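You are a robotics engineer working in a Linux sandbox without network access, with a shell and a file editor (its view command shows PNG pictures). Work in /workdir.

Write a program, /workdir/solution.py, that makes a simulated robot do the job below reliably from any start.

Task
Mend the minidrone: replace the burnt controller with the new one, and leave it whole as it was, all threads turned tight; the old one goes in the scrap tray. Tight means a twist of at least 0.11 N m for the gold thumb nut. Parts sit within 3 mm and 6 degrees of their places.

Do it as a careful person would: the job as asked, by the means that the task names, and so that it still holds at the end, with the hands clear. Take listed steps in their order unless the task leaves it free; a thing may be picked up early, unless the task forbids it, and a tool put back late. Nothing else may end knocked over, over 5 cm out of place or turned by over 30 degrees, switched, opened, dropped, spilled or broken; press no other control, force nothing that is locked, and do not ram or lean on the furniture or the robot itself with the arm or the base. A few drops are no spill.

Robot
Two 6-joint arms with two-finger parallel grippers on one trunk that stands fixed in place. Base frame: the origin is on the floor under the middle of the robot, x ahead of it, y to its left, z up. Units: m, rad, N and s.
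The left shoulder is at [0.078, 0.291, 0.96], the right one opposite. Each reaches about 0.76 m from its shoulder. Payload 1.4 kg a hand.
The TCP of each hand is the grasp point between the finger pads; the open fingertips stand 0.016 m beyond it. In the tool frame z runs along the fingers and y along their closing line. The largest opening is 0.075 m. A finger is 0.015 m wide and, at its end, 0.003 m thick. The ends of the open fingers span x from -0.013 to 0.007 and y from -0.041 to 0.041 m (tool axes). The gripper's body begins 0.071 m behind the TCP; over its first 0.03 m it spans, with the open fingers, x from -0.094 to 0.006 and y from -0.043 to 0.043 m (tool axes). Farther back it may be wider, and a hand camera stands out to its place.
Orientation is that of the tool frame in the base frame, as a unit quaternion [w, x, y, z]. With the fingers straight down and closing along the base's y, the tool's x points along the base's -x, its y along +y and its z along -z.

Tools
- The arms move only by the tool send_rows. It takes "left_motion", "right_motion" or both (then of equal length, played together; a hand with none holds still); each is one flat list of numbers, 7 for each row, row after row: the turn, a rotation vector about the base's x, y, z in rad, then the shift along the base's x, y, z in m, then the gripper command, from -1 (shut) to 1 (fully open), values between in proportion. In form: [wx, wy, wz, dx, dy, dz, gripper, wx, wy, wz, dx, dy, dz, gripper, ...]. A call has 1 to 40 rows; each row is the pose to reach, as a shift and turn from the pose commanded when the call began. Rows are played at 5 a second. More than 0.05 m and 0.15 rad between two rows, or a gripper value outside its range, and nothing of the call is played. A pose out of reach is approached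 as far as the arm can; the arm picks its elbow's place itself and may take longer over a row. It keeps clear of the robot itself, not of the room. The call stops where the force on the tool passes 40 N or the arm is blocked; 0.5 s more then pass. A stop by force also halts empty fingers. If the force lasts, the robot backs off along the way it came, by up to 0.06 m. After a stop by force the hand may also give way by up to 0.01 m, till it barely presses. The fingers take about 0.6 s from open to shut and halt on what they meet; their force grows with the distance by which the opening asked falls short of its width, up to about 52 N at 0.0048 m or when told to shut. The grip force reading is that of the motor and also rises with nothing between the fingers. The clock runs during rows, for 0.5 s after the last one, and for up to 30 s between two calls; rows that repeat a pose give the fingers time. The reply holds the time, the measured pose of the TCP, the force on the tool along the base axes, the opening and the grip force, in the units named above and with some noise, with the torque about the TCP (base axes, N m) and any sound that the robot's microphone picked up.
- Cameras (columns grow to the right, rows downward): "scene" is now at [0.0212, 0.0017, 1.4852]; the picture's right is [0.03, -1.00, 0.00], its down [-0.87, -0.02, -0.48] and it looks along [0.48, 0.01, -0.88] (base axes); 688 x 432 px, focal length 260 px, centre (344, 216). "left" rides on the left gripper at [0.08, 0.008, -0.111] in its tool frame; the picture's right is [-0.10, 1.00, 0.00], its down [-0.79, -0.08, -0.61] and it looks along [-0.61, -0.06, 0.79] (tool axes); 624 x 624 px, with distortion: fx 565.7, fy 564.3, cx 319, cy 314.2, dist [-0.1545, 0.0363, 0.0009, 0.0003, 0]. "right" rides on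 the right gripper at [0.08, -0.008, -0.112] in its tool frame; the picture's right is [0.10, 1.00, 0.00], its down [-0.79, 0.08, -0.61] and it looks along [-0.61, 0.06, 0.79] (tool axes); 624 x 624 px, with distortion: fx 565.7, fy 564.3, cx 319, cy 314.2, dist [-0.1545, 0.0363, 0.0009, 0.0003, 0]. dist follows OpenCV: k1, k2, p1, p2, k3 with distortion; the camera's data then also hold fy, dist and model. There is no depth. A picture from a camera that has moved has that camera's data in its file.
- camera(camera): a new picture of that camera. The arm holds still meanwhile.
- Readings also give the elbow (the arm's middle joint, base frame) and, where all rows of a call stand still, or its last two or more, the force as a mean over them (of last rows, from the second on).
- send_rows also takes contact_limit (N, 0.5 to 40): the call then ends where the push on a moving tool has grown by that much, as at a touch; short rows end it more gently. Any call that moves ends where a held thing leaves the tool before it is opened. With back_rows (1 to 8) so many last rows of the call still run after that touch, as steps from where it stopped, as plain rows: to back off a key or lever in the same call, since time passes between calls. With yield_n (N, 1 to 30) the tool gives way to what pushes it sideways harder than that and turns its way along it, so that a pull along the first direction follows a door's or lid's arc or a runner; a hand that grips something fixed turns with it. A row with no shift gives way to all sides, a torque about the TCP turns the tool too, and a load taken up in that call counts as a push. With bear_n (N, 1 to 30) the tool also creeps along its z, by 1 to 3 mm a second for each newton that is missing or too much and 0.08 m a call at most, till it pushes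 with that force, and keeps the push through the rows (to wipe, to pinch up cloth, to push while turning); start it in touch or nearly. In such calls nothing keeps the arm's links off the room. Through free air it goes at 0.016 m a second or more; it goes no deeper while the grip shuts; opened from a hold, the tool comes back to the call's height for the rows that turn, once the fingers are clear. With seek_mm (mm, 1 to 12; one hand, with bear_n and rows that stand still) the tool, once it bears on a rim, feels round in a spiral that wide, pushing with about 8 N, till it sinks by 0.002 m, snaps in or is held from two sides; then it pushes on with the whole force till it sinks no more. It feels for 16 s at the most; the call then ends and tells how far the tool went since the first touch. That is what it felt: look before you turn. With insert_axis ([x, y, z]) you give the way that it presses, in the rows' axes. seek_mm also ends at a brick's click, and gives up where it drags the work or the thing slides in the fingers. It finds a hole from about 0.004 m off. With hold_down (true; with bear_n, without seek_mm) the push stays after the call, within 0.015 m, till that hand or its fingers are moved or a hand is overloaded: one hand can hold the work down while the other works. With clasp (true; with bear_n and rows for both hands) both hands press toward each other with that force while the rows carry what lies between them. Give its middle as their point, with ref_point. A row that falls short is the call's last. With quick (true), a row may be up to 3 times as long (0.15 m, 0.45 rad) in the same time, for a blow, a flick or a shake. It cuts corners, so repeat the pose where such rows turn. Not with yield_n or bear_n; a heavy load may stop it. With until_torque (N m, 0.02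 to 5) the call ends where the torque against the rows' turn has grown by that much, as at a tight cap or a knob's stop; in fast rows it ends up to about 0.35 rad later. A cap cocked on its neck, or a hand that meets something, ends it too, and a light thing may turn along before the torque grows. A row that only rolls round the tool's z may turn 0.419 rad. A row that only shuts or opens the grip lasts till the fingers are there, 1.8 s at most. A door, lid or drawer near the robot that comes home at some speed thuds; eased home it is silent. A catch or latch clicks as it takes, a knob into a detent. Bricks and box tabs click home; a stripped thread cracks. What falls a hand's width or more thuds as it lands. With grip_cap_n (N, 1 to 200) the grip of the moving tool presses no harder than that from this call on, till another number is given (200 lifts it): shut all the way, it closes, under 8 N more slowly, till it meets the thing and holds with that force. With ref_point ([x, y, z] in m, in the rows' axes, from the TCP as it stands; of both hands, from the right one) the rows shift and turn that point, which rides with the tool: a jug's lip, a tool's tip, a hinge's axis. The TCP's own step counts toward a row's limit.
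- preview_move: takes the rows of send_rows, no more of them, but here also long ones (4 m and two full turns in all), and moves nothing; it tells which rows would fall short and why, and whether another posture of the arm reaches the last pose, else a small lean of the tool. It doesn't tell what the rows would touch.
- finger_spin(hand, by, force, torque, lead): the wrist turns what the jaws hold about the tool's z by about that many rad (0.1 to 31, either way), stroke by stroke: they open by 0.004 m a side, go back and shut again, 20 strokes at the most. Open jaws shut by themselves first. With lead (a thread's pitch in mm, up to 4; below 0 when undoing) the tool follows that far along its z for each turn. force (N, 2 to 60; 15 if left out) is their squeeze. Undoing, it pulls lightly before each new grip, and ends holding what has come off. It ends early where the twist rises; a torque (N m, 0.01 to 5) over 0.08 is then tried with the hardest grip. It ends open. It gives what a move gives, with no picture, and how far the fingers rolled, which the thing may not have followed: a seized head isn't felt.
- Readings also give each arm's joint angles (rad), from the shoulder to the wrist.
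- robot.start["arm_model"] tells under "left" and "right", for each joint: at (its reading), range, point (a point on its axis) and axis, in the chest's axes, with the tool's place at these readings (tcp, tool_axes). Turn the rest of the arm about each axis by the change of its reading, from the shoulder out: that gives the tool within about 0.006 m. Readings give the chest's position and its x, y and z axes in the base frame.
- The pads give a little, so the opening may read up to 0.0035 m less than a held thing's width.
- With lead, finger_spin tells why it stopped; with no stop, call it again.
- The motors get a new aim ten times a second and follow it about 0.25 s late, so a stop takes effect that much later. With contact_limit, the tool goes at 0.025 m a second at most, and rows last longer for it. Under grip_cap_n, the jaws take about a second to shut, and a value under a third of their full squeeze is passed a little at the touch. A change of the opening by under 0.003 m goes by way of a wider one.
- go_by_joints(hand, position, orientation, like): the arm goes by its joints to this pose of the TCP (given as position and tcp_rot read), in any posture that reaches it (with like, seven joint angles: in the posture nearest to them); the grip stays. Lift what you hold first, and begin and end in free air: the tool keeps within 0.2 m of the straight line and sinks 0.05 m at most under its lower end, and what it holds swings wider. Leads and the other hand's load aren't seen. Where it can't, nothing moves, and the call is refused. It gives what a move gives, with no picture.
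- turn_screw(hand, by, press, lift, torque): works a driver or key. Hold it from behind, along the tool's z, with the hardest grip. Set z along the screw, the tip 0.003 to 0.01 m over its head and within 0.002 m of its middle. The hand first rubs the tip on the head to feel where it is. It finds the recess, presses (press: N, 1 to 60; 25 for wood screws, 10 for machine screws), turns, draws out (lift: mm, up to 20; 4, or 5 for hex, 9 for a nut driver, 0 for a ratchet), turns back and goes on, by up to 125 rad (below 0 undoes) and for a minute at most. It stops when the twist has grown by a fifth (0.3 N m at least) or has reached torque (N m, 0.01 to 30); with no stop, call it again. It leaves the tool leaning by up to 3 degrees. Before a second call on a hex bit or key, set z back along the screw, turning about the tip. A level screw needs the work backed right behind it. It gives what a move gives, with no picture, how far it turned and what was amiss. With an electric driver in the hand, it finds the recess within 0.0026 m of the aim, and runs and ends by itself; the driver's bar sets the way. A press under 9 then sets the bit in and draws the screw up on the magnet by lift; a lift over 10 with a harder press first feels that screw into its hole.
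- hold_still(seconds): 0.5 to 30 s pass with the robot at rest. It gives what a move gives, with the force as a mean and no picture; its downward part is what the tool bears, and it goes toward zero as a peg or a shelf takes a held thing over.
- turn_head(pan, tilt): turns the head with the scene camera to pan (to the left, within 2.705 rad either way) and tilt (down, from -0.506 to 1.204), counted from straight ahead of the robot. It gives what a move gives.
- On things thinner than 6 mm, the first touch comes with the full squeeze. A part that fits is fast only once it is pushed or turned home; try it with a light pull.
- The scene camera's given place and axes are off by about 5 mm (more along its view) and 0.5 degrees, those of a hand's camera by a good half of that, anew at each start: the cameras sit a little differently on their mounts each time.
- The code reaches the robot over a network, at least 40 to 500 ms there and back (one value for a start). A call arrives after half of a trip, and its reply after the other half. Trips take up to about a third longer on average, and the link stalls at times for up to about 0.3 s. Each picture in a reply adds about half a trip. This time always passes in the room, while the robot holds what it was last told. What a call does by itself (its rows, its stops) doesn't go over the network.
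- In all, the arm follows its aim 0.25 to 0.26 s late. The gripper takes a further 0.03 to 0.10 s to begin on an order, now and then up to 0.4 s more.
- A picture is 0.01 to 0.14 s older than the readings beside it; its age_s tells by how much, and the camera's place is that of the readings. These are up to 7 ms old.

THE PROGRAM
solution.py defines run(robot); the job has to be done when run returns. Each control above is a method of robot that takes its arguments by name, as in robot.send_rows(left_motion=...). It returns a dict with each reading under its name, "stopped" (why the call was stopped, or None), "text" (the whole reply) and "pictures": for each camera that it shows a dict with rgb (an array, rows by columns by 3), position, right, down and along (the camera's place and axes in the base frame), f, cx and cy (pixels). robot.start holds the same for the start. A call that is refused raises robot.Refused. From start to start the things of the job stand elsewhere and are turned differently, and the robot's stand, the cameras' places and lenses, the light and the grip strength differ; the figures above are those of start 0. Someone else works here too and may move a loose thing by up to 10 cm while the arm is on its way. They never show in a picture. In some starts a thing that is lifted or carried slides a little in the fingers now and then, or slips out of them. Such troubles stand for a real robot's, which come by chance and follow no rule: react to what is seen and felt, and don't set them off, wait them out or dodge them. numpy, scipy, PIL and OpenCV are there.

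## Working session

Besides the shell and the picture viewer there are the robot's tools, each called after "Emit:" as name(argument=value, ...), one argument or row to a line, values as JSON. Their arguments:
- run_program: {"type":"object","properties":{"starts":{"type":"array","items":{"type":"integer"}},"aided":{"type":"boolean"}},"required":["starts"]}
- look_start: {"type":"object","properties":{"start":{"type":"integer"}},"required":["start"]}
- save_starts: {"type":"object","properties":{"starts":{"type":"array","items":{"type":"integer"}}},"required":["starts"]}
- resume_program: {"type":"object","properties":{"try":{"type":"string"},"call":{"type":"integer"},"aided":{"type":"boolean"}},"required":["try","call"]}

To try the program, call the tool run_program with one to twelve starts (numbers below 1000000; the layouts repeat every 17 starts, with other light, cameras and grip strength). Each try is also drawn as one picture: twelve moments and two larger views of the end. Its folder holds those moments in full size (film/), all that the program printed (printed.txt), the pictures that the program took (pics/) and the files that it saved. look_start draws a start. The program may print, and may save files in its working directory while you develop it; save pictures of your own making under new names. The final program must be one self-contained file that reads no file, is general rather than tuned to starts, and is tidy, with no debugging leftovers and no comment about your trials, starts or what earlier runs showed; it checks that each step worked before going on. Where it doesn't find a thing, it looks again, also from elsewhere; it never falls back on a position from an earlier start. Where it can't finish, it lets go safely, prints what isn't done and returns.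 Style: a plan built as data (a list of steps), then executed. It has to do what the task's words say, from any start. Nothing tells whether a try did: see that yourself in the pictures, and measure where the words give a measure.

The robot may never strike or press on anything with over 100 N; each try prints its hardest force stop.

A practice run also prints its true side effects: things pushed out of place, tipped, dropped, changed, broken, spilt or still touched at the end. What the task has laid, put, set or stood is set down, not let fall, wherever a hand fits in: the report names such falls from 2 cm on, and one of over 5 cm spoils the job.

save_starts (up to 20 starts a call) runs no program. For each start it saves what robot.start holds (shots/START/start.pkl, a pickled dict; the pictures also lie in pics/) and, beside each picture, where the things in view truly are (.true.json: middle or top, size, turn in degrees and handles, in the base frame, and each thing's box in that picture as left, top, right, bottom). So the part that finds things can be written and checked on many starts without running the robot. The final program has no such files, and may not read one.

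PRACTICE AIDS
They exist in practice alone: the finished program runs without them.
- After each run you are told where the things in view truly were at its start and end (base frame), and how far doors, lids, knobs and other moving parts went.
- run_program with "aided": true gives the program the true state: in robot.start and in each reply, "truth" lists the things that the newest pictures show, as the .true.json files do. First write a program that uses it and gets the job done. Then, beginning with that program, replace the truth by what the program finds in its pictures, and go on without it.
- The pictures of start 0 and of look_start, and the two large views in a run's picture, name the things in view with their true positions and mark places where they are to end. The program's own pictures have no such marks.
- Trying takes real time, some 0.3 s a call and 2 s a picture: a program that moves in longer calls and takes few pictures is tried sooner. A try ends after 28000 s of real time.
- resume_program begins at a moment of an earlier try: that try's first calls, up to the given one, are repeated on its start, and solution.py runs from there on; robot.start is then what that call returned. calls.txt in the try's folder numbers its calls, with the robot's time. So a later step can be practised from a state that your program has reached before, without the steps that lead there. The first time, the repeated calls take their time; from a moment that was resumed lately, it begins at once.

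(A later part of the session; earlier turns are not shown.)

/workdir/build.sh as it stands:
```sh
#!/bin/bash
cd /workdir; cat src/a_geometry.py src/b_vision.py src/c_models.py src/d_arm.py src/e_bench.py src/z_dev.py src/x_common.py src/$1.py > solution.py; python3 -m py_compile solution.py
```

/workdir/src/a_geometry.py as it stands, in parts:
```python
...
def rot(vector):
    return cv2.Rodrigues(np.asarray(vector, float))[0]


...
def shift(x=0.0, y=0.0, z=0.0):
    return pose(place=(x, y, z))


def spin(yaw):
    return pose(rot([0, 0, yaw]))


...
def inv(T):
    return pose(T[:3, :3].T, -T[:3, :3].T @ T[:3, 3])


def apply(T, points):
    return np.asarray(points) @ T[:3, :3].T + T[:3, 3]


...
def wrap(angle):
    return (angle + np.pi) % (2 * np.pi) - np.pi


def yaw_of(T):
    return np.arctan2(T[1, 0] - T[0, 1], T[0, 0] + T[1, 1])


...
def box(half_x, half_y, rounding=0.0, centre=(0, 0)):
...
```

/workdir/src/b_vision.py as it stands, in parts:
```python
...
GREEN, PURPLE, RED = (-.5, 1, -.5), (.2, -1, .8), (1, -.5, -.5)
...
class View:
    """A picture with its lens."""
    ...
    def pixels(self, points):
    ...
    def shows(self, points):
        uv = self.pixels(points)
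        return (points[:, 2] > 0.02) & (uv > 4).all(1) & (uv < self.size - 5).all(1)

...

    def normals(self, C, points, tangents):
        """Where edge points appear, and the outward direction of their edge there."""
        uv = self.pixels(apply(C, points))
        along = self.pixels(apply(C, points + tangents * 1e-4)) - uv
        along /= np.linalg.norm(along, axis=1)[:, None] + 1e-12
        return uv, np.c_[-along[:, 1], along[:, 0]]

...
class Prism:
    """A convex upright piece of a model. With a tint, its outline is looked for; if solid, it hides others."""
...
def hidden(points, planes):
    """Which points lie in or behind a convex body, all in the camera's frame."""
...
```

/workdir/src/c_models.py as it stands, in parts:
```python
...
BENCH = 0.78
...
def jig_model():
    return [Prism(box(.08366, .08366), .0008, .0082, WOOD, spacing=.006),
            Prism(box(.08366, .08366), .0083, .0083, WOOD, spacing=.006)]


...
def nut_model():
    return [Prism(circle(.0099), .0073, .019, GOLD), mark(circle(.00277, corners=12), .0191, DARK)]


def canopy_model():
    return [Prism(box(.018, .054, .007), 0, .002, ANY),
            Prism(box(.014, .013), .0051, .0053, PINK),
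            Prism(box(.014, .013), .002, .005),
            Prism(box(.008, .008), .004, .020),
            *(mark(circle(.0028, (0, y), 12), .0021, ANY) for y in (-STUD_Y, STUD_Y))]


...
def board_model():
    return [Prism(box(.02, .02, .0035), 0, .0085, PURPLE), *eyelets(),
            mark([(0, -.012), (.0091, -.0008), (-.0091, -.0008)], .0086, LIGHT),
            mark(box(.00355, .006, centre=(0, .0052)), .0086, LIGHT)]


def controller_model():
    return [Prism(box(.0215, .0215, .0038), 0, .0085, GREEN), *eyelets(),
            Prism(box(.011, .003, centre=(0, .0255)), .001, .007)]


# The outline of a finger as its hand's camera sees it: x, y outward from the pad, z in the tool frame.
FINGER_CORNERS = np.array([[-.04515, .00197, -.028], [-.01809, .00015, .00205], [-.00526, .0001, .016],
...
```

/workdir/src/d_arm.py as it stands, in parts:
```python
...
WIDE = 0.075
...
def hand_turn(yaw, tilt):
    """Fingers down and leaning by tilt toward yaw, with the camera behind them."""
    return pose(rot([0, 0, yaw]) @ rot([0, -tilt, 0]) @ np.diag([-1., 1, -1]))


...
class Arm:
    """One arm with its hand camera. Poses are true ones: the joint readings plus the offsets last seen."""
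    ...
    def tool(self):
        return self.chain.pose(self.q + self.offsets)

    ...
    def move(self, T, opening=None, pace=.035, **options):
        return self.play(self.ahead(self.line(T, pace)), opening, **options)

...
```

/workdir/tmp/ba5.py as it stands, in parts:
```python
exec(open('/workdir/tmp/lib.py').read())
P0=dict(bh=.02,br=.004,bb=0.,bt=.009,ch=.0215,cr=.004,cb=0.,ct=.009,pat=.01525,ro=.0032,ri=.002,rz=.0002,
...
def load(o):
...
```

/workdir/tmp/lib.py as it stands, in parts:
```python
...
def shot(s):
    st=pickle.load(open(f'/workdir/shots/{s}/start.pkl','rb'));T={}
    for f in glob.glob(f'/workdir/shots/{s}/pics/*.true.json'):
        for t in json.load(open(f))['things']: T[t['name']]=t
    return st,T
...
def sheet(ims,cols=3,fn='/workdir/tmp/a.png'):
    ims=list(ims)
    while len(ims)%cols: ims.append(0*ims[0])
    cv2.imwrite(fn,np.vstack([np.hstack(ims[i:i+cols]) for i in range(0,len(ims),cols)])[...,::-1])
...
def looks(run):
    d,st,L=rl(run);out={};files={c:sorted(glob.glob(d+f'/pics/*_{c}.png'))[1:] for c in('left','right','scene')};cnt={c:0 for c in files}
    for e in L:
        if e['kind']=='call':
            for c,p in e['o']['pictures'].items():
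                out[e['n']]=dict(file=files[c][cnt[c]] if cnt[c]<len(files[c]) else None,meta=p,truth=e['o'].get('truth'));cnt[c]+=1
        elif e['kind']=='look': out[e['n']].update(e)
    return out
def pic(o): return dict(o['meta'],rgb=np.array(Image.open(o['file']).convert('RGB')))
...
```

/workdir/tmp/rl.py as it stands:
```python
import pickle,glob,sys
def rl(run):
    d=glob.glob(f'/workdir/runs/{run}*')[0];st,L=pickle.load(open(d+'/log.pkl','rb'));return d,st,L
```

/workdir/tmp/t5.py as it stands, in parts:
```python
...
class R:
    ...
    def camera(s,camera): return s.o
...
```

```bash
cd /workdir; python3 -c "
import cv2,glob
f=sorted(glob.glob('runs/018_start13/pics/*scene.png'))[-1];cv2.imwrite('tmp/a.png',cv2.resize(cv2.imread(f),None,fx=2,fy=2,interpolation=cv2.INTER_CUBIC))"
```

```text
(no output)
```

View /workdir/tmp/a.png

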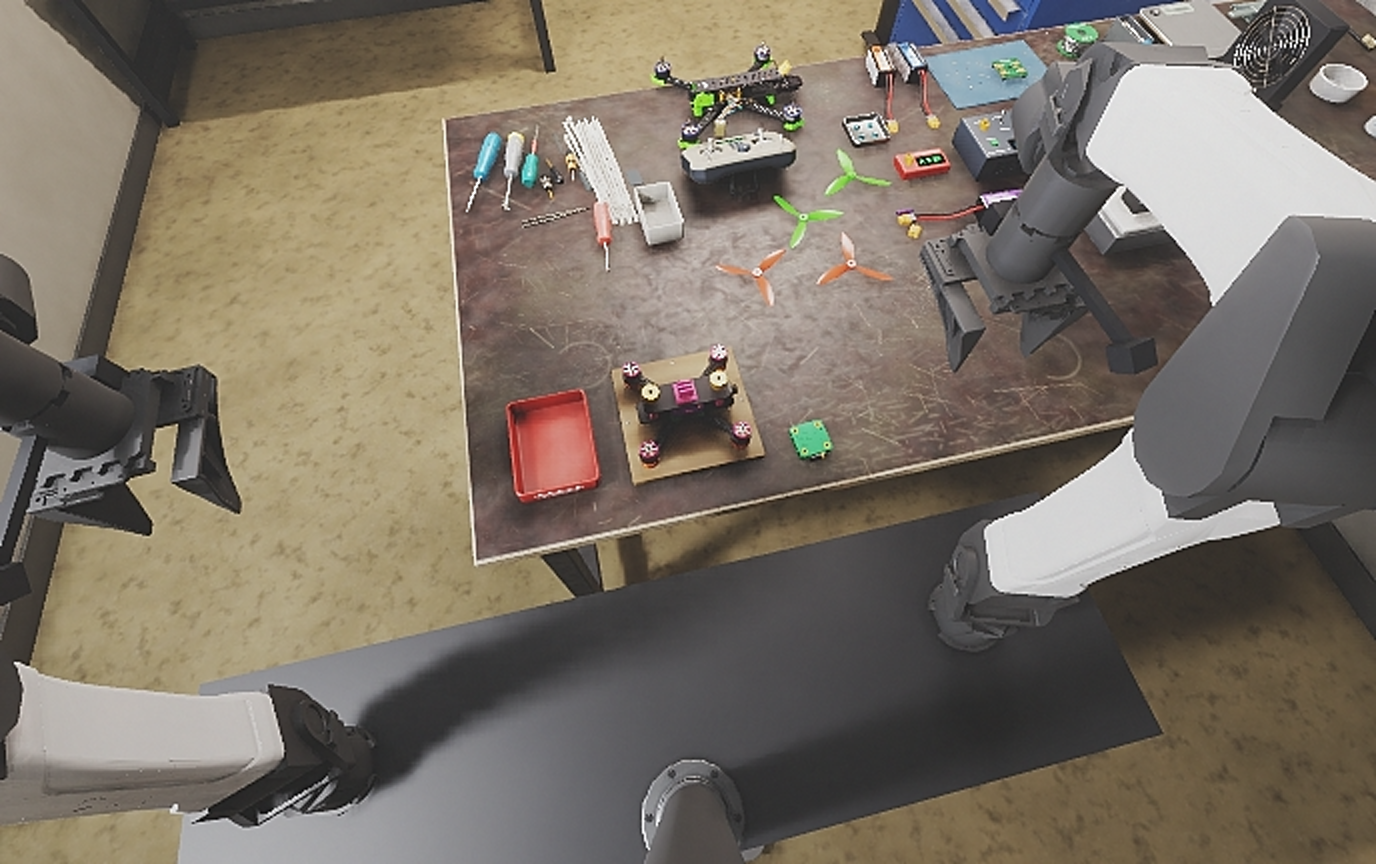

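```bash
cd /workdir; cat > src/x9.py <<'E'
def main(robot):
    arms = {h: Arm(robot, h) for h in ('left', 'right')}
    for h, s in (('left', 1), ('right', -1)):
        A = arms[h]; A.move(shift(z=max(0, .98 - A.tool[2, 3])) @ A.tool); A.move(shift(.28, s * .40, .98) @ hand_turn(0, 0), WIDE)
    robot.camera(camera='scene')
    robot.turn_head(pan=0., tilt=1.0)
    robot.camera(camera='scene')
E
./build.sh x9
```

```text
(no output)
```

Emit:
run_program(
  starts=[0,2,4,5,6,7,8,9,10,12,14,15],
  aided=true,
)

```text
start 0: the program ran to its end; ended at 11 s after 7 calls; force stops 0; side effects: none; picture: runs/019_start0/film.png
truly, at the start (base frame, m): new controller middle [0.442, -0.155, 0.784], turned -41.0 degrees; purple flight board middle [0.484, 0.06, 0.82], turned -90.0 degrees; canopy plate middle [0.484, 0.06, 0.842], turned -90.0 degrees; gold thumb nut middle [0.484, 0.102, 0.844], turned -90.0 degrees; gold thumb nut middle [0.484, 0.018, 0.844], turned -90.0 degrees; burnt controller middle [0.484, 0.064, 0.811], turned -90.0 degrees; scrap tray top [0.471, 0.232, 0.784], turned 90.0 degrees; scrap tray middle [0.471, 0.232, 0.794], turned -90.0 degrees; minidrone frame middle [0.484, 0.06, 0.815], turned -90.0 degrees
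truly, at the end (base frame, m): new controller middle [0.442, -0.155, 0.784], turned -41.0 degrees; purple flight board middle [0.484, 0.06, 0.82], turned -90.0 degrees; canopy plate middle [0.484, 0.06, 0.842], turned -90.0 degrees; gold thumb nut middle [0.484, 0.102, 0.844], turned -90.0 degrees; gold thumb nut middle [0.484, 0.018, 0.844], turned -90.0 degrees; burnt controller middle [0.484, 0.064, 0.811], turned -90.0 degrees; scrap tray top [0.471, 0.232, 0.784], turned 90.0 degrees; scrap tray middle [0.471, 0.232, 0.794], turned -90.0 degrees; minidrone frame middle [0.484, 0.06, 0.815], turned -90.0 degrees; capacitor middle [0.671, -0.351, 0.79], turned -170.0 degrees

start 2: the program ran to its end; ended at 11 s after 7 calls; force stops 0; side effects: none; picture: runs/019_start2/film.png
truly, at the start (base frame, m): new controller middle [0.35, -0.294, 0.784], turned -52.0 degrees; purple flight board middle [0.434, -0.04, 0.82], turned -90.0 degrees; canopy plate middle [0.434, -0.04, 0.842], turned -90.0 degrees; gold thumb nut middle [0.434, 0.002, 0.844], turned -90.0 degrees; gold thumb nut middle [0.434, -0.082, 0.844], turned -90.0 degrees; burnt controller middle [0.434, -0.036, 0.811], turned -90.0 degrees; scrap tray top [0.421, 0.132, 0.784], turned 90.0 degrees; minidrone frame middle [0.434, -0.04, 0.815], turned -90.0 degrees; scrap tray middle [0.421, 0.132, 0.794], turned -90.0 degrees; orange left-turning propeller middle [0.626, -0.2, 0.783], turned -171.0 degrees
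truly, at the end (base frame, m): new controller middle [0.35, -0.294, 0.784], turned -52.0 degrees; purple flight board middle [0.434, -0.04, 0.82], turned -90.0 degrees; canopy plate middle [0.434, -0.04, 0.842], turned -90.0 degrees; gold thumb nut middle [0.434, 0.002, 0.844], turned -90.0 degrees; gold thumb nut middle [0.434, -0.082, 0.844], turned -90.0 degrees; burnt controller middle [0.434, -0.036, 0.811], turned -90.0 degrees; scrap tray top [0.421, 0.132, 0.784], turned 90.0 degrees; scrap tray middle [0.421, 0.132, 0.794], turned -90.0 degrees; capacitor middle [0.621, -0.451, 0.79], turned -170.0 degrees; orange right-turning propeller middle [0.611, -0.342, 0.783], turned -134.0 degrees; minidrone frame middle [0.434, -0.04, 0.815], turned -90.0 degrees; spare battery connector middle [0.663, -0.453, 0.784], turned 131.0 degrees

start 4: the program ran to its end; ended at 11 s after 7 calls; force stops 0; side effects: none; picture: runs/019_start4/film.png
truly, at the start (base frame, m): new controller middle [0.502, -0.144, 0.784], turned -99.0 degrees; purple flight board middle [0.534, 0.11, 0.82], turned -90.0 degrees; canopy plate middle [0.534, 0.11, 0.842], turned -90.0 degrees; gold thumb nut middle [0.534, 0.152, 0.844], turned -90.0 degrees; gold thumb nut middle [0.534, 0.068, 0.844], turned -90.0 degrees; burnt controller middle [0.534, 0.114, 0.811], turned -90.0 degrees; minidrone frame middle [0.534, 0.11, 0.815], turned -90.0 degrees; scrap tray middle [0.521, 0.282, 0.794], turned -90.0 degrees; orange right-turning propeller middle [0.711, -0.192, 0.783], turned -134.0 degrees; spare battery connector middle [0.763, -0.303, 0.784], turned 131.0 degrees; battery lead middle [0.776, -0.361, 0.79]; battery lead middle [0.783, -0.361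, 0.79]; purple battery plug middle [0.789, -0.301, 0.784], turned 96.0 degrees; purple flight battery middle [0.77, -0.445, 0.795], turned -92.0 degrees; orange left-turning propeller middle [0.726, -0.05, 0.783], turned -171.0 degrees
truly, at the end (base frame, m): new controller middle [0.502, -0.144, 0.784], turned -99.0 degrees; purple flight board middle [0.534, 0.11, 0.82], turned -90.0 degrees; canopy plate middle [0.534, 0.11, 0.842], turned -90.0 degrees; gold thumb nut middle [0.534, 0.152, 0.844], turned -90.0 degrees; gold thumb nut middle [0.534, 0.068, 0.844], turned -90.0 degrees; burnt controller middle [0.534, 0.114, 0.811], turned -90.0 degrees; scrap tray top [0.521, 0.282, 0.784], turned 90.0 degrees; scrap tray middle [0.521, 0.282, 0.794], turned -90.0 degrees; minidrone frame middle [0.534, 0.11, 0.815], turned -90.0 degrees

start 5: the program ran to its end; ended at 10 s after 7 calls; force stops 0; side effects: none; picture: runs/019_start5/film.png
truly, at the start (base frame, m): new controller middle [0.426, -0.171, 0.784], turned 45.0 degrees; purple flight board middle [0.434, 0.01, 0.82], turned -90.0 degrees; canopy plate middle [0.434, 0.01, 0.842], turned -90.0 degrees; gold thumb nut middle [0.434, 0.052, 0.844], turned -90.0 degrees; gold thumb nut middle [0.434, -0.032, 0.844], turned -90.0 degrees; burnt controller middle [0.434, 0.014, 0.811], turned -90.0 degrees; scrap tray top [0.421, 0.182, 0.784], turned 90.0 degrees; minidrone frame middle [0.434, 0.01, 0.815], turned -90.0 degrees; scrap tray middle [0.421, 0.182, 0.794], turned -90.0 degrees; capacitor middle [0.621, -0.401, 0.79], turned -170.0 degrees
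truly, at the end (base frame, m): new controller middle [0.426, -0.171, 0.784], turned 45.0 degrees; purple flight board middle [0.434, 0.01, 0.82], turned -90.0 degrees; canopy plate middle [0.434, 0.01, 0.842], turned -90.0 degrees; gold thumb nut middle [0.434, 0.052, 0.844], turned -90.0 degrees; gold thumb nut middle [0.434, -0.032, 0.844], turned -90.0 degrees; burnt controller middle [0.434, 0.014, 0.811], turned -90.0 degrees; scrap tray top [0.421, 0.182, 0.784], turned 90.0 degrees; scrap tray middle [0.421, 0.182, 0.794], turned -90.0 degrees; capacitor middle [0.621, -0.401, 0.79], turned -170.0 degrees; orange right-turning propeller middle [0.611, -0.292, 0.783], turned -134.0 degrees; battery lead middle [0.676, -0.461, 0.79]

start 6: the program ran to its end; ended at 10 s after 7 calls; force stops 0; side effects: none; picture: runs/019_start6/film.png
truly, at the start (base frame, m): new controller middle [0.542, -0.291, 0.784], turned -11.0 degrees; purple flight board middle [0.484, -0.09, 0.82], turned -90.0 degrees; canopy plate middle [0.484, -0.09, 0.842], turned -90.0 degrees; gold thumb nut middle [0.484, -0.048, 0.844], turned -90.0 degrees; gold thumb nut middle [0.484, -0.132, 0.844], turned -90.0 degrees; burnt controller middle [0.484, -0.086, 0.811], turned -90.0 degrees; scrap tray top [0.471, 0.082, 0.784], turned 90.0 degrees; scrap tray middle [0.471, 0.082, 0.794], turned -90.0 degrees; minidrone frame middle [0.484, -0.09, 0.815], turned -90.0 degrees
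truly, at the end (base frame, m): new controller middle [0.542, -0.291, 0.784], turned -11.0 degrees; purple flight board middle [0.484, -0.09, 0.82], turned -90.0 degrees; canopy plate middle [0.484, -0.09, 0.842], turned -90.0 degrees; gold thumb nut middle [0.484, -0.048, 0.844], turned -90.0 degrees; gold thumb nut middle [0.484, -0.132, 0.844], turned -90.0 degrees; burnt controller middle [0.484, -0.086, 0.811], turned -90.0 degrees; scrap tray top [0.471, 0.082, 0.784], turned 90.0 degrees; minidrone frame middle [0.484, -0.09, 0.815], turned -90.0 degrees; scrap tray middle [0.471, 0.082, 0.794], turned -90.0 degrees; orange right-turning propeller middle [0.661, -0.392, 0.783], turned -134.0 degrees

start 7: the program ran to its end; ended at 12 s after 7 calls; force stops 0; side effects: none; picture: runs/019_start7/film.png
truly, at the start (base frame, m): new controller middle [0.391, -0.143, 0.784], turned 51.0 degrees; purple flight board middle [0.384, 0.01, 0.82], turned -90.0 degrees; canopy plate middle [0.384, 0.01, 0.842], turned -90.0 degrees; gold thumb nut middle [0.384, 0.052, 0.844], turned -90.0 degrees; gold thumb nut middle [0.384, -0.032, 0.844], turned -90.0 degrees; burnt controller middle [0.384, 0.014, 0.811], turned -90.0 degrees; scrap tray top [0.371, 0.182, 0.784], turned 90.0 degrees; minidrone frame middle [0.384, 0.01, 0.815], turned -90.0 degrees; scrap tray middle [0.371, 0.182, 0.794], turned -90.0 degrees; orange left-turning propeller middle [0.576, -0.15, 0.783], turned -171.0 degrees; orange right-turning propeller middle [0.561, -0.292, 0.783], turned -134.0 degrees
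truly, at the end (base frame, m): new controller middle [0.391, -0.143, 0.784], turned 51.0 degrees; purple flight board middle [0.384, 0.01, 0.82], turned -90.0 degrees; canopy plate middle [0.384, 0.01, 0.842], turned -90.0 degrees; gold thumb nut middle [0.384, 0.052, 0.844], turned -90.0 degrees; gold thumb nut middle [0.384, -0.032, 0.844], turned -90.0 degrees; burnt controller middle [0.384, 0.014, 0.811], turned -90.0 degrees; scrap tray top [0.371, 0.182, 0.784], turned 90.0 degrees; scrap tray middle [0.371, 0.182, 0.794], turned -90.0 degrees; capacitor middle [0.571, -0.401, 0.79], turned -170.0 degrees; orange right-turning propeller middle [0.561, -0.292, 0.783], turned -134.0 degrees; spare battery connector middle [0.613, -0.403, 0.784], turned 131.0 degrees; battery lead middle [0.626, -0.461, 0.79]; battery lead middle [0.633, -0.461, 0.79]; purple battery plug middle [0.639, -0.401, 0.784], turned 96.0 degrees; purple flight battery middle [0.62, -0.545, 0.795], turned -92.0 degrees; minidrone frame middle [0.384, 0.01, 0.815], turned -90.0 degrees

start 8: the program ran to its end; ended at 10 s after 7 calls; force stops 0; side effects: none; picture: runs/019_start8/film.png
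truly, at the start (base frame, m): new controller middle [0.363, -0.08, 0.784], turned 68.0 degrees; purple flight board middle [0.434, 0.11, 0.82], turned -90.0 degrees; canopy plate middle [0.434, 0.11, 0.842], turned -90.0 degrees; gold thumb nut middle [0.434, 0.152, 0.844], turned -90.0 degrees; gold thumb nut middle [0.434, 0.068, 0.844], turned -90.0 degrees; burnt controller middle [0.434, 0.114, 0.811], turned -90.0 degrees; scrap tray top [0.421, 0.282, 0.784], turned 90.0 degrees; capacitor middle [0.621, -0.301, 0.79], turned -170.0 degrees; scrap tray middle [0.421, 0.282, 0.794], turned -90.0 degrees; orange right-turning propeller middle [0.611, -0.192, 0.783], turned -134.0 degrees; minidrone frame middle [0.434, 0.11, 0.815], turned -90.0 degrees; spare battery connector middle [0.663, -0.303, 0.784], turned 131.0 degrees; battery lead middle [0.676, -0.361, 0.79]; battery lead middle [0.683, -0.361, 0.79]; purple battery plug middle [0.689, -0.301, 0.784], turned 96.0 degrees; purple flight battery middle [0.67, -0.445, 0.795], turned -92.0 degrees
truly, at the end (base frame, m): new controller middle [0.363, -0.08, 0.784], turned 68.0 degrees; purple flight board middle [0.434, 0.11, 0.82], turned -90.0 degrees; canopy plate middle [0.434, 0.11, 0.842], turned -90.0 degrees; gold thumb nut middle [0.434, 0.152, 0.844], turned -90.0 degrees; gold thumb nut middle [0.434, 0.068, 0.844], turned -90.0 degrees; burnt controller middle [0.434, 0.114, 0.811], turned -90.0 degrees; scrap tray top [0.421, 0.282, 0.784], turned 90.0 degrees; scrap tray middle [0.421, 0.282, 0.794], turned -90.0 degrees; minidrone frame middle [0.434, 0.11, 0.815], turned -90.0 degrees; capacitor middle [0.621, -0.301, 0.79], turned -170.0 degrees; purple flight battery middle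 [0.67, -0.445, 0.795], turned -92.0 degrees; battery lead middle [0.676, -0.361, 0.79]; spare battery connector middle [0.663, -0.303, 0.784], turned 131.0 degrees; battery lead middle [0.683, -0.361, 0.79]

start 9: the program ran to its end; ended at 12 s after 7 calls; force stops 0; side effects: none; picture: runs/019_start9/film.png
truly, at the start (base frame, m): new controller middle [0.518, -0.189, 0.784], turned -94.0 degrees; purple flight board middle [0.434, -0.04, 0.82], turned -90.0 degrees; canopy plate middle [0.434, -0.04, 0.842], turned -90.0 degrees; gold thumb nut middle [0.434, 0.002, 0.844], turned -90.0 degrees; gold thumb nut middle [0.434, -0.082, 0.844], turned -90.0 degrees; burnt controller middle [0.434, -0.036, 0.811], turned -90.0 degrees; scrap tray top [0.421, 0.132, 0.784], turned 90.0 degrees; minidrone frame middle [0.434, -0.04, 0.815], turned -90.0 degrees; scrap tray middle [0.421, 0.132, 0.794], turned -90.0 degrees; orange left-turning propeller middle [0.626, -0.2, 0.783], turned -171.0 degrees
truly, at the end (base frame, m): new controller middle [0.518, -0.189, 0.784], turned -94.0 degrees; purple flight board middle [0.434, -0.04, 0.82], turned -90.0 degrees; canopy plate middle [0.434, -0.04, 0.842], turned -90.0 degrees; gold thumb nut middle [0.434, 0.002, 0.844], turned -90.0 degrees; gold thumb nut middle [0.434, -0.082, 0.844], turned -90.0 degrees; burnt controller middle [0.434, -0.036, 0.811], turned -90.0 degrees; scrap tray top [0.421, 0.132, 0.784], turned 90.0 degrees; scrap tray middle [0.421, 0.132, 0.794], turned -90.0 degrees; capacitor middle [0.621, -0.451, 0.79], turned -170.0 degrees; orange right-turning propeller middle [0.611, -0.342, 0.783], turned -134.0 degrees; minidrone frame middle [0.434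, -0.04, 0.815], turned -90.0 degrees; spare battery connector middle [0.663, -0.453, 0.784], turned 131.0 degrees

start 10: the program ran to its end; ended at 11 s after 7 calls; force stops 0; side effects: none; picture: runs/019_start10/film.png
truly, at the start (base frame, m): new controller middle [0.451, -0.248, 0.784], turned 17.0 degrees; purple flight board middle [0.434, -0.04, 0.82], turned -90.0 degrees; canopy plate middle [0.434, -0.04, 0.842], turned -90.0 degrees; gold thumb nut middle [0.434, 0.002, 0.844], turned -90.0 degrees; gold thumb nut middle [0.434, -0.082, 0.844], turned -90.0 degrees; burnt controller middle [0.434, -0.036, 0.811], turned -90.0 degrees; scrap tray top [0.421, 0.132, 0.784], turned 90.0 degrees; scrap tray middle [0.421, 0.132, 0.794], turned -90.0 degrees; minidrone frame middle [0.434, -0.04, 0.815], turned -90.0 degrees; orange left-turning propeller middle [0.626, -0.2, 0.783], turned -171.0 degrees; orange right-turning propeller middle [0.611, -0.342, 0.783], turned -134.0 degrees
truly, at the end (base frame, m): new controller middle [0.451, -0.248, 0.784], turned 17.0 degrees; purple flight board middle [0.434, -0.04, 0.82], turned -90.0 degrees; canopy plate middle [0.434, -0.04, 0.842], turned -90.0 degrees; gold thumb nut middle [0.434, 0.002, 0.844], turned -90.0 degrees; gold thumb nut middle [0.434, -0.082, 0.844], turned -90.0 degrees; burnt controller middle [0.434, -0.036, 0.811], turned -90.0 degrees; scrap tray top [0.421, 0.132, 0.784], turned 90.0 degrees; scrap tray middle [0.421, 0.132, 0.794], turned -90.0 degrees; orange right-turning propeller middle [0.611, -0.342, 0.783], turned -134.0 degrees; minidrone frame middle [0.434, -0.04, 0.815], turned -90.0 degrees

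start 12: the program ran to its end; ended at 10 s after 7 calls; force stops 0; side effects: none; picture: runs/019_start12/film.png
truly, at the start (base frame, m): new controller middle [0.404, -0.184, 0.784], turned -82.0 degrees; purple flight board middle [0.384, 0.06, 0.82], turned -90.0 degrees; canopy plate middle [0.384, 0.06, 0.842], turned -90.0 degrees; gold thumb nut middle [0.384, 0.102, 0.844], turned -90.0 degrees; gold thumb nut middle [0.384, 0.018, 0.844], turned -90.0 degrees; burnt controller middle [0.384, 0.064, 0.811], turned -90.0 degrees; scrap tray top [0.371, 0.232, 0.784], turned 90.0 degrees; scrap tray middle [0.371, 0.232, 0.794], turned -90.0 degrees; minidrone frame middle [0.384, 0.06, 0.815], turned -90.0 degrees; orange left-turning propeller middle [0.576, -0.1, 0.783], turned -171.0 degrees; orange right-turning propeller middle [0.561, -0.242, 0.783], turned -134.0 degrees
truly, at the end (base frame, m): new controller middle [0.404, -0.184, 0.784], turned -82.0 degrees; purple flight board middle [0.384, 0.06, 0.82], turned -90.0 degrees; canopy plate middle [0.384, 0.06, 0.842], turned -90.0 degrees; gold thumb nut middle [0.384, 0.102, 0.844], turned -90.0 degrees; gold thumb nut middle [0.384, 0.018, 0.844], turned -90.0 degrees; burnt controller middle [0.384, 0.064, 0.811], turned -90.0 degrees; scrap tray top [0.371, 0.232, 0.784], turned 90.0 degrees; scrap tray middle [0.371, 0.232, 0.794], turned -90.0 degrees; capacitor middle [0.571, -0.351, 0.79], turned -170.0 degrees; orange right-turning propeller middle [0.561, -0.242, 0.783], turned -134.0 degrees; spare battery connector middle [0.613, -0.353, 0.784], turned 131.0 degrees; minidrone frame middle [0.384, 0.06, 0.815], turned -90.0 degrees; battery lead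 middle [0.626, -0.411, 0.79]; purple flight battery middle [0.62, -0.495, 0.795], turned -92.0 degrees; battery lead middle [0.633, -0.411, 0.79]; purple battery plug middle [0.639, -0.351, 0.784], turned 96.0 degrees

start 14: the program ran to its end; ended at 10 s after 7 calls; force stops 0; side effects: none; picture: runs/019_start14/film.png
truly, at the start (base frame, m): new controller middle [0.505, -0.108, 0.784], turned 49.0 degrees; purple flight board middle [0.484, 0.06, 0.82], turned -90.0 degrees; canopy plate middle [0.484, 0.06, 0.842], turned -90.0 degrees; gold thumb nut middle [0.484, 0.102, 0.844], turned -90.0 degrees; gold thumb nut middle [0.484, 0.018, 0.844], turned -90.0 degrees; burnt controller middle [0.484, 0.064, 0.811], turned -90.0 degrees; scrap tray top [0.471, 0.232, 0.784], turned 90.0 degrees; scrap tray middle [0.471, 0.232, 0.794], turned -90.0 degrees; minidrone frame middle [0.484, 0.06, 0.815], turned -90.0 degrees
truly, at the end (base frame, m): new controller middle [0.505, -0.108, 0.784], turned 49.0 degrees; purple flight board middle [0.484, 0.06, 0.82], turned -90.0 degrees; canopy plate middle [0.484, 0.06, 0.842], turned -90.0 degrees; gold thumb nut middle [0.484, 0.102, 0.844], turned -90.0 degrees; gold thumb nut middle [0.484, 0.018, 0.844], turned -90.0 degrees; burnt controller middle [0.484, 0.064, 0.811], turned -90.0 degrees; scrap tray top [0.471, 0.232, 0.784], turned 90.0 degrees; scrap tray middle [0.471, 0.232, 0.794], turned -90.0 degrees; minidrone frame middle [0.484, 0.06, 0.815], turned -90.0 degrees; capacitor middle [0.671, -0.351, 0.79], turned -170.0 degrees

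start 15: the program ran to its end; ended at 9 s after 7 calls; force stops 0; side effects: none; picture: runs/019_start15/film.png
truly, at the start (base frame, m): new controller middle [0.486, -0.058, 0.784], turned -153.0 degrees; purple flight board middle [0.434, 0.11, 0.82], turned -90.0 degrees; canopy plate middle [0.434, 0.11, 0.842], turned -90.0 degrees; gold thumb nut middle [0.434, 0.152, 0.844], turned -90.0 degrees; gold thumb nut middle [0.434, 0.068, 0.844], turned -90.0 degrees; burnt controller middle [0.434, 0.114, 0.811], turned -90.0 degrees; scrap tray top [0.421, 0.282, 0.784], turned 90.0 degrees; capacitor middle [0.621, -0.301, 0.79], turned -170.0 degrees; scrap tray middle [0.421, 0.282, 0.794], turned -90.0 degrees; orange right-turning propeller middle [0.611, -0.192, 0.783], turned -134.0 degrees; spare battery connector middle [0.663, -0.303, 0.784], turned 131.0 degrees; minidrone frame middle [0.434, 0.11, 0.815], turned -90.0 degrees; battery lead middle [0.676, -0.361, 0.79]; battery lead middle [0.683, -0.361, 0.79]; purple battery plug middle [0.689, -0.301, 0.784], turned 96.0 degrees; purple flight battery middle [0.67, -0.445, 0.795], turned -92.0 degrees
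truly, at the end (base frame, m): new controller middle [0.486, -0.058, 0.784], turned -153.0 degrees; purple flight board middle [0.434, 0.11, 0.82], turned -90.0 degrees; canopy plate middle [0.434, 0.11, 0.842], turned -90.0 degrees; gold thumb nut middle [0.434, 0.152, 0.844], turned -90.0 degrees; gold thumb nut middle [0.434, 0.068, 0.844], turned -90.0 degrees; burnt controller middle [0.434, 0.114, 0.811], turned -90.0 degrees; scrap tray top [0.421, 0.282, 0.784], turned 90.0 degrees; scrap tray middle [0.421, 0.282, 0.794], turned -90.0 degrees; minidrone frame middle [0.434, 0.11, 0.815], turned -90.0 degrees; capacitor middle [0.621, -0.301, 0.79], turned -170.0 degrees; purple flight battery middle [0.67, -0.445, 0.795], turned -92.0 degrees; battery lead middle [0.676, -0.361, 0.79]; spare battery connector middle [0.663, -0.303, 0.784], turned 131.0 degrees; battery lead middle [0.683, -0.361, 0.79]; orange right-turning propeller middle [0.611, -0.192, 0.783], turned -134.0 degrees
```

```bash
cd /workdir; python3 - <<'E'
s=open('src/b_vision.py').read()
s=s.replace('''    def normals(self, C, points, tangents):''','''    def top_view(self, eye, screens, places, height):
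        """The colours at a grid of places on a level plane, and which of them the camera sees."""
        points = apply(inv(eye), np.c_[places.reshape(-1, 2), np.full(places.size // 2, height)])
        seen = self.shows(points)
        for planes in screens:
            seen[seen] = ~hidden(points[seen], planes)
        return self.colours(self.pixels(points).reshape(places.shape)).clip(0, 255), seen.reshape(places.shape[:2])

    def normals(self, C, points, tangents):''')
s+='''

def grid(centre, radius, cell):
    steps = np.arange(-int(radius / cell), int(radius / cell) + 1) * cell
    return np.stack(np.meshgrid(centre[0] + steps, centre[1] + steps, indexing='ij'), -1)


def likeness(colours, hue):
    """How strongly each colour has this hue, from 0 to 1."""
    found, saturation, value = cv2.split(cv2.cvtColor(colours, cv2.COLOR_RGB2HSV))
    near = np.exp(-(wrap(np.radians(found - hue)) / .4) ** 4)
    return near * np.clip(saturation * value / (value + 20) / .35, 0, 1)


def patches(view, eye, screens, kind, centre, radius):
    """The poses on the bench where something has the colour and size of this kind, the likeliest first."""
    half, cell = np.array(kind.patch), min(kind.patch) / 6
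    places = grid(centre, radius + half.max(), cell)
    colours, seen = view.top_view(eye, screens, places, BENCH + kind.height)
    like, seen = (likeness(colours, kind.hue) * seen).astype(np.float32), seen.astype(np.float32)
    around, yaws, scores = grid((0, 0), 1.5 * half.max() + 4 * cell, cell), np.arange(24) * np.pi / 24, []
    for yaw in yaws:
        beyond = (np.abs(around @ rot([0, 0, yaw])[:2, :2]) - half).max(-1) / cell
        inside, rim = np.clip(.5 - beyond, 0, 1), np.clip(2 - np.abs(beyond - 2), 0, 1)
        means = [cv2.filter2D(like, -1, mask) / np.maximum(cv2.filter2D(seen, -1, mask), .7 * mask.sum())
                 for mask in (inside, rim)]
        scores.append(means[0] - means[1])
    score, found = np.max(scores, 0) * (np.linalg.norm(places - centre[:2], axis=-1) < radius), []
    while score.max() > .2 and len(found) < 4:
        best = np.unravel_index(score.argmax(), score.shape)
        found.append(shift(*places[best], BENCH) @ spin(yaws[np.argmax([plane[best] for plane in scores])]))
        score[np.linalg.norm(places - places[best], axis=-1) < 2 * half.min()] = 0
    return found
'''
open('src/b_vision.py','w').write(s)
s=open('src/c_models.py').read()
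s=s.replace('''# The outline of a finger as''','''def tray_model():
    return [Prism(box(.065, .05, .008), .0005, .028, RED, solid=False, spacing=.005)]


# A kind is found by the hue, half sizes and height of a coloured patch. A part is gripped across its x, where it
# has the given width, with the fingertips `low` above its underside; it is free of its pins once lifted by `rise`.
Kind = namedtuple('Kind', 'model hue patch height width low rise', defaults=(0, 0, 0))
JIG = Kind(jig_model(), 38, (.084, .084), .008)
TRAY = Kind(tray_model(), 2, (.065, .05), .02)
NUT = Kind(nut_model(), 42, (.01, .01), .014, .019, .008, .006)
CANOPY = Kind(canopy_model(), 330, (.014, .013), .008, .016, .009, .008)
BOARD = Kind(board_model(), 278, (.02, .02), .007, .040, .0025, .0135)
CONTROLLER = Kind(controller_model(), 142, (.0215, .0215), .007, .043, .002, .0225)

# The outline of a finger as''')
open('src/c_models.py','w').write(s)
s=open('src/a_geometry.py').read()
s=s.replace("import cv2\n","from collections import namedtuple\n\nimport cv2\n",1)
open('src/a_geometry.py','w').write(s)
E
cat > tmp/t1.py <<'E'
exec(open('/workdir/tmp/lib.py').read());import time
ims=[]
for d in sorted(glob.glob('runs/019_*')):
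    K=looks(d[5:]+'/');o=K[max(K)];v=View(pic(o));_,T=shot(int(d.split('start')[1]));s=d[9:]
    t0=time.time()
    for k,n in((JIG,'minidrone frame'),(TRAY,'scrap tray'),(CONTROLLER,'new controller')):
        f=patches(v,v.given,[],k,np.array([.5,0]),.42)
        s+=' | %d %s %4.0f'%(len(f),np.round((f[0][:2,3]-T[n]['centre'][:2])*1e3),(np.degrees(yaw_of(f[0]))-T[n]['yaw']+45)%90-45) if f else ' | none'
    print(s,round(time.time()-t0,2))
    c,seen=v.top_view(v.given,[],grid(T['minidrone frame']['centre'],.4,.002),BENCH)
    ims.append((c*seen[...,None]).astype(np.uint8)[::-1,::-1])
sheet(ims,4)
E
python3 tmp/t1.py
```

```text
Traceback (most recent call last):
  File "/workdir/tmp/t1.py", line 4, in <module>
    K=looks(d[5:]+'/');o=K[max(K)];v=View(pic(o));_,T=shot(int(d.split('start')[1]));s=d[9:]
  File "<string>", line 24, in looks
  File "<string>", line 3, in rl
FileNotFoundError: [Errno 2] No such file or directory: '/workdir/runs/019_start0/film/log.pkl'
```

View /workdir/tmp/a.png

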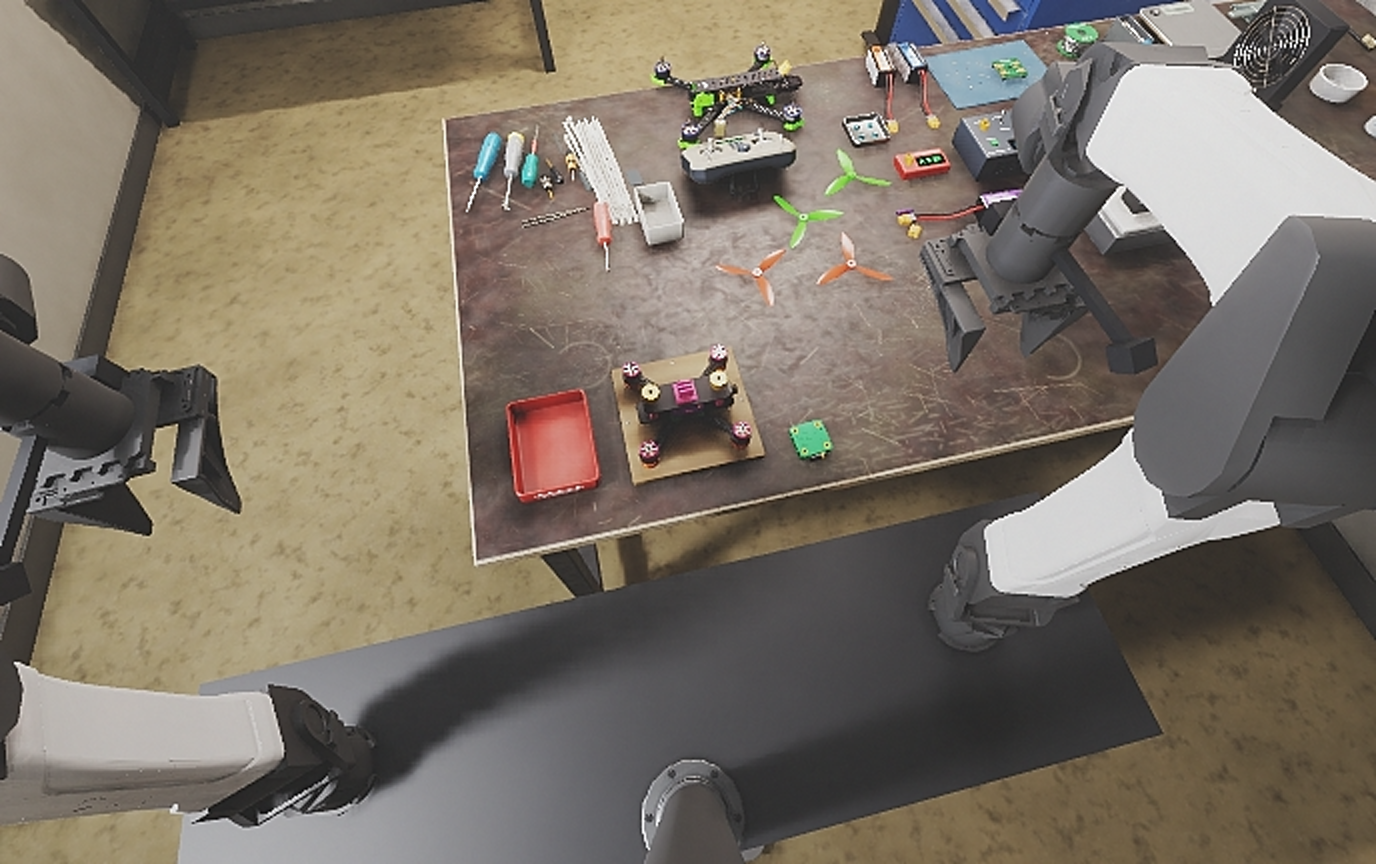

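```bash
cd /workdir; cat > tmp/rl.py <<'E'
import pickle,glob,sys
def rl(run):
    d=(glob.glob(f'/workdir/runs/{run}') or glob.glob(f'/workdir/runs/{run}*'))[0];st,L=pickle.load(open(d+'/log.pkl','rb'));return d,st,L
E
sed -i "s|d\[5:\]+'/'|d[5:]|" tmp/t1.py; python3 tmp/t1.py && python3 -c "
import cv2;a=cv2.imread('/workdir/tmp/a.png');print(a.shape)"
```

```text
start0 | 4 [-222.  -32.]    0 | 4 [12. -7.]    0 | 1 [ 8. -6.]    4 0.92
start10 | 4 [-172. -184.]    0 | 4 [4. 1.]    0 | 1 [2. 4.]  -32 0.89
start12 | 3 [-10.  -4.]    0 | 4 [-4.  1.]    0 | 1 [-4. -6.]   44 0.72
start14 | 4 [-222. -256.]    0 | 4 [4. 1.]    0 | 1 [6. 4.]  -42 0.66
start15 | 4 [-200. -124.]   22 | 4 [ 4. 10.]    0 | 1 [-11.   8.]   -4 0.65
start2 | 4 [-186. -156.]   15 | 4 [ 4. 10.]    0 | 1 [10. 15.]   44 0.67
start4 | 4 [-272. -124.]    0 | 4 [12.  1.]    0 | 1 [  5. -14.]   39 0.67
start5 | 4 [-4.  4.]    0 | 3 [-4.  1.]    0 | 1 [-5.  6.]    8 0.67
start6 | 4 [-208.   48.]    0 | 3 [12.  1.]    0 | 1 [5. 1.]    4 0.69
start7 | 4 [-94. 340.]    0 | 4 [21.  1.]    0 | 1 [19.  3.]   32 0.67
start8 | 4 [-200. -124.]   15 | 4 [4. 1.]    0 | 1 [4. 5.]   30 0.62
start9 | 4 [-200.   40.]   -8 | 4 [12. 10.]    0 | 1 [ 3. -1.]   42 0.66
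(1203, 1604, 3)
```

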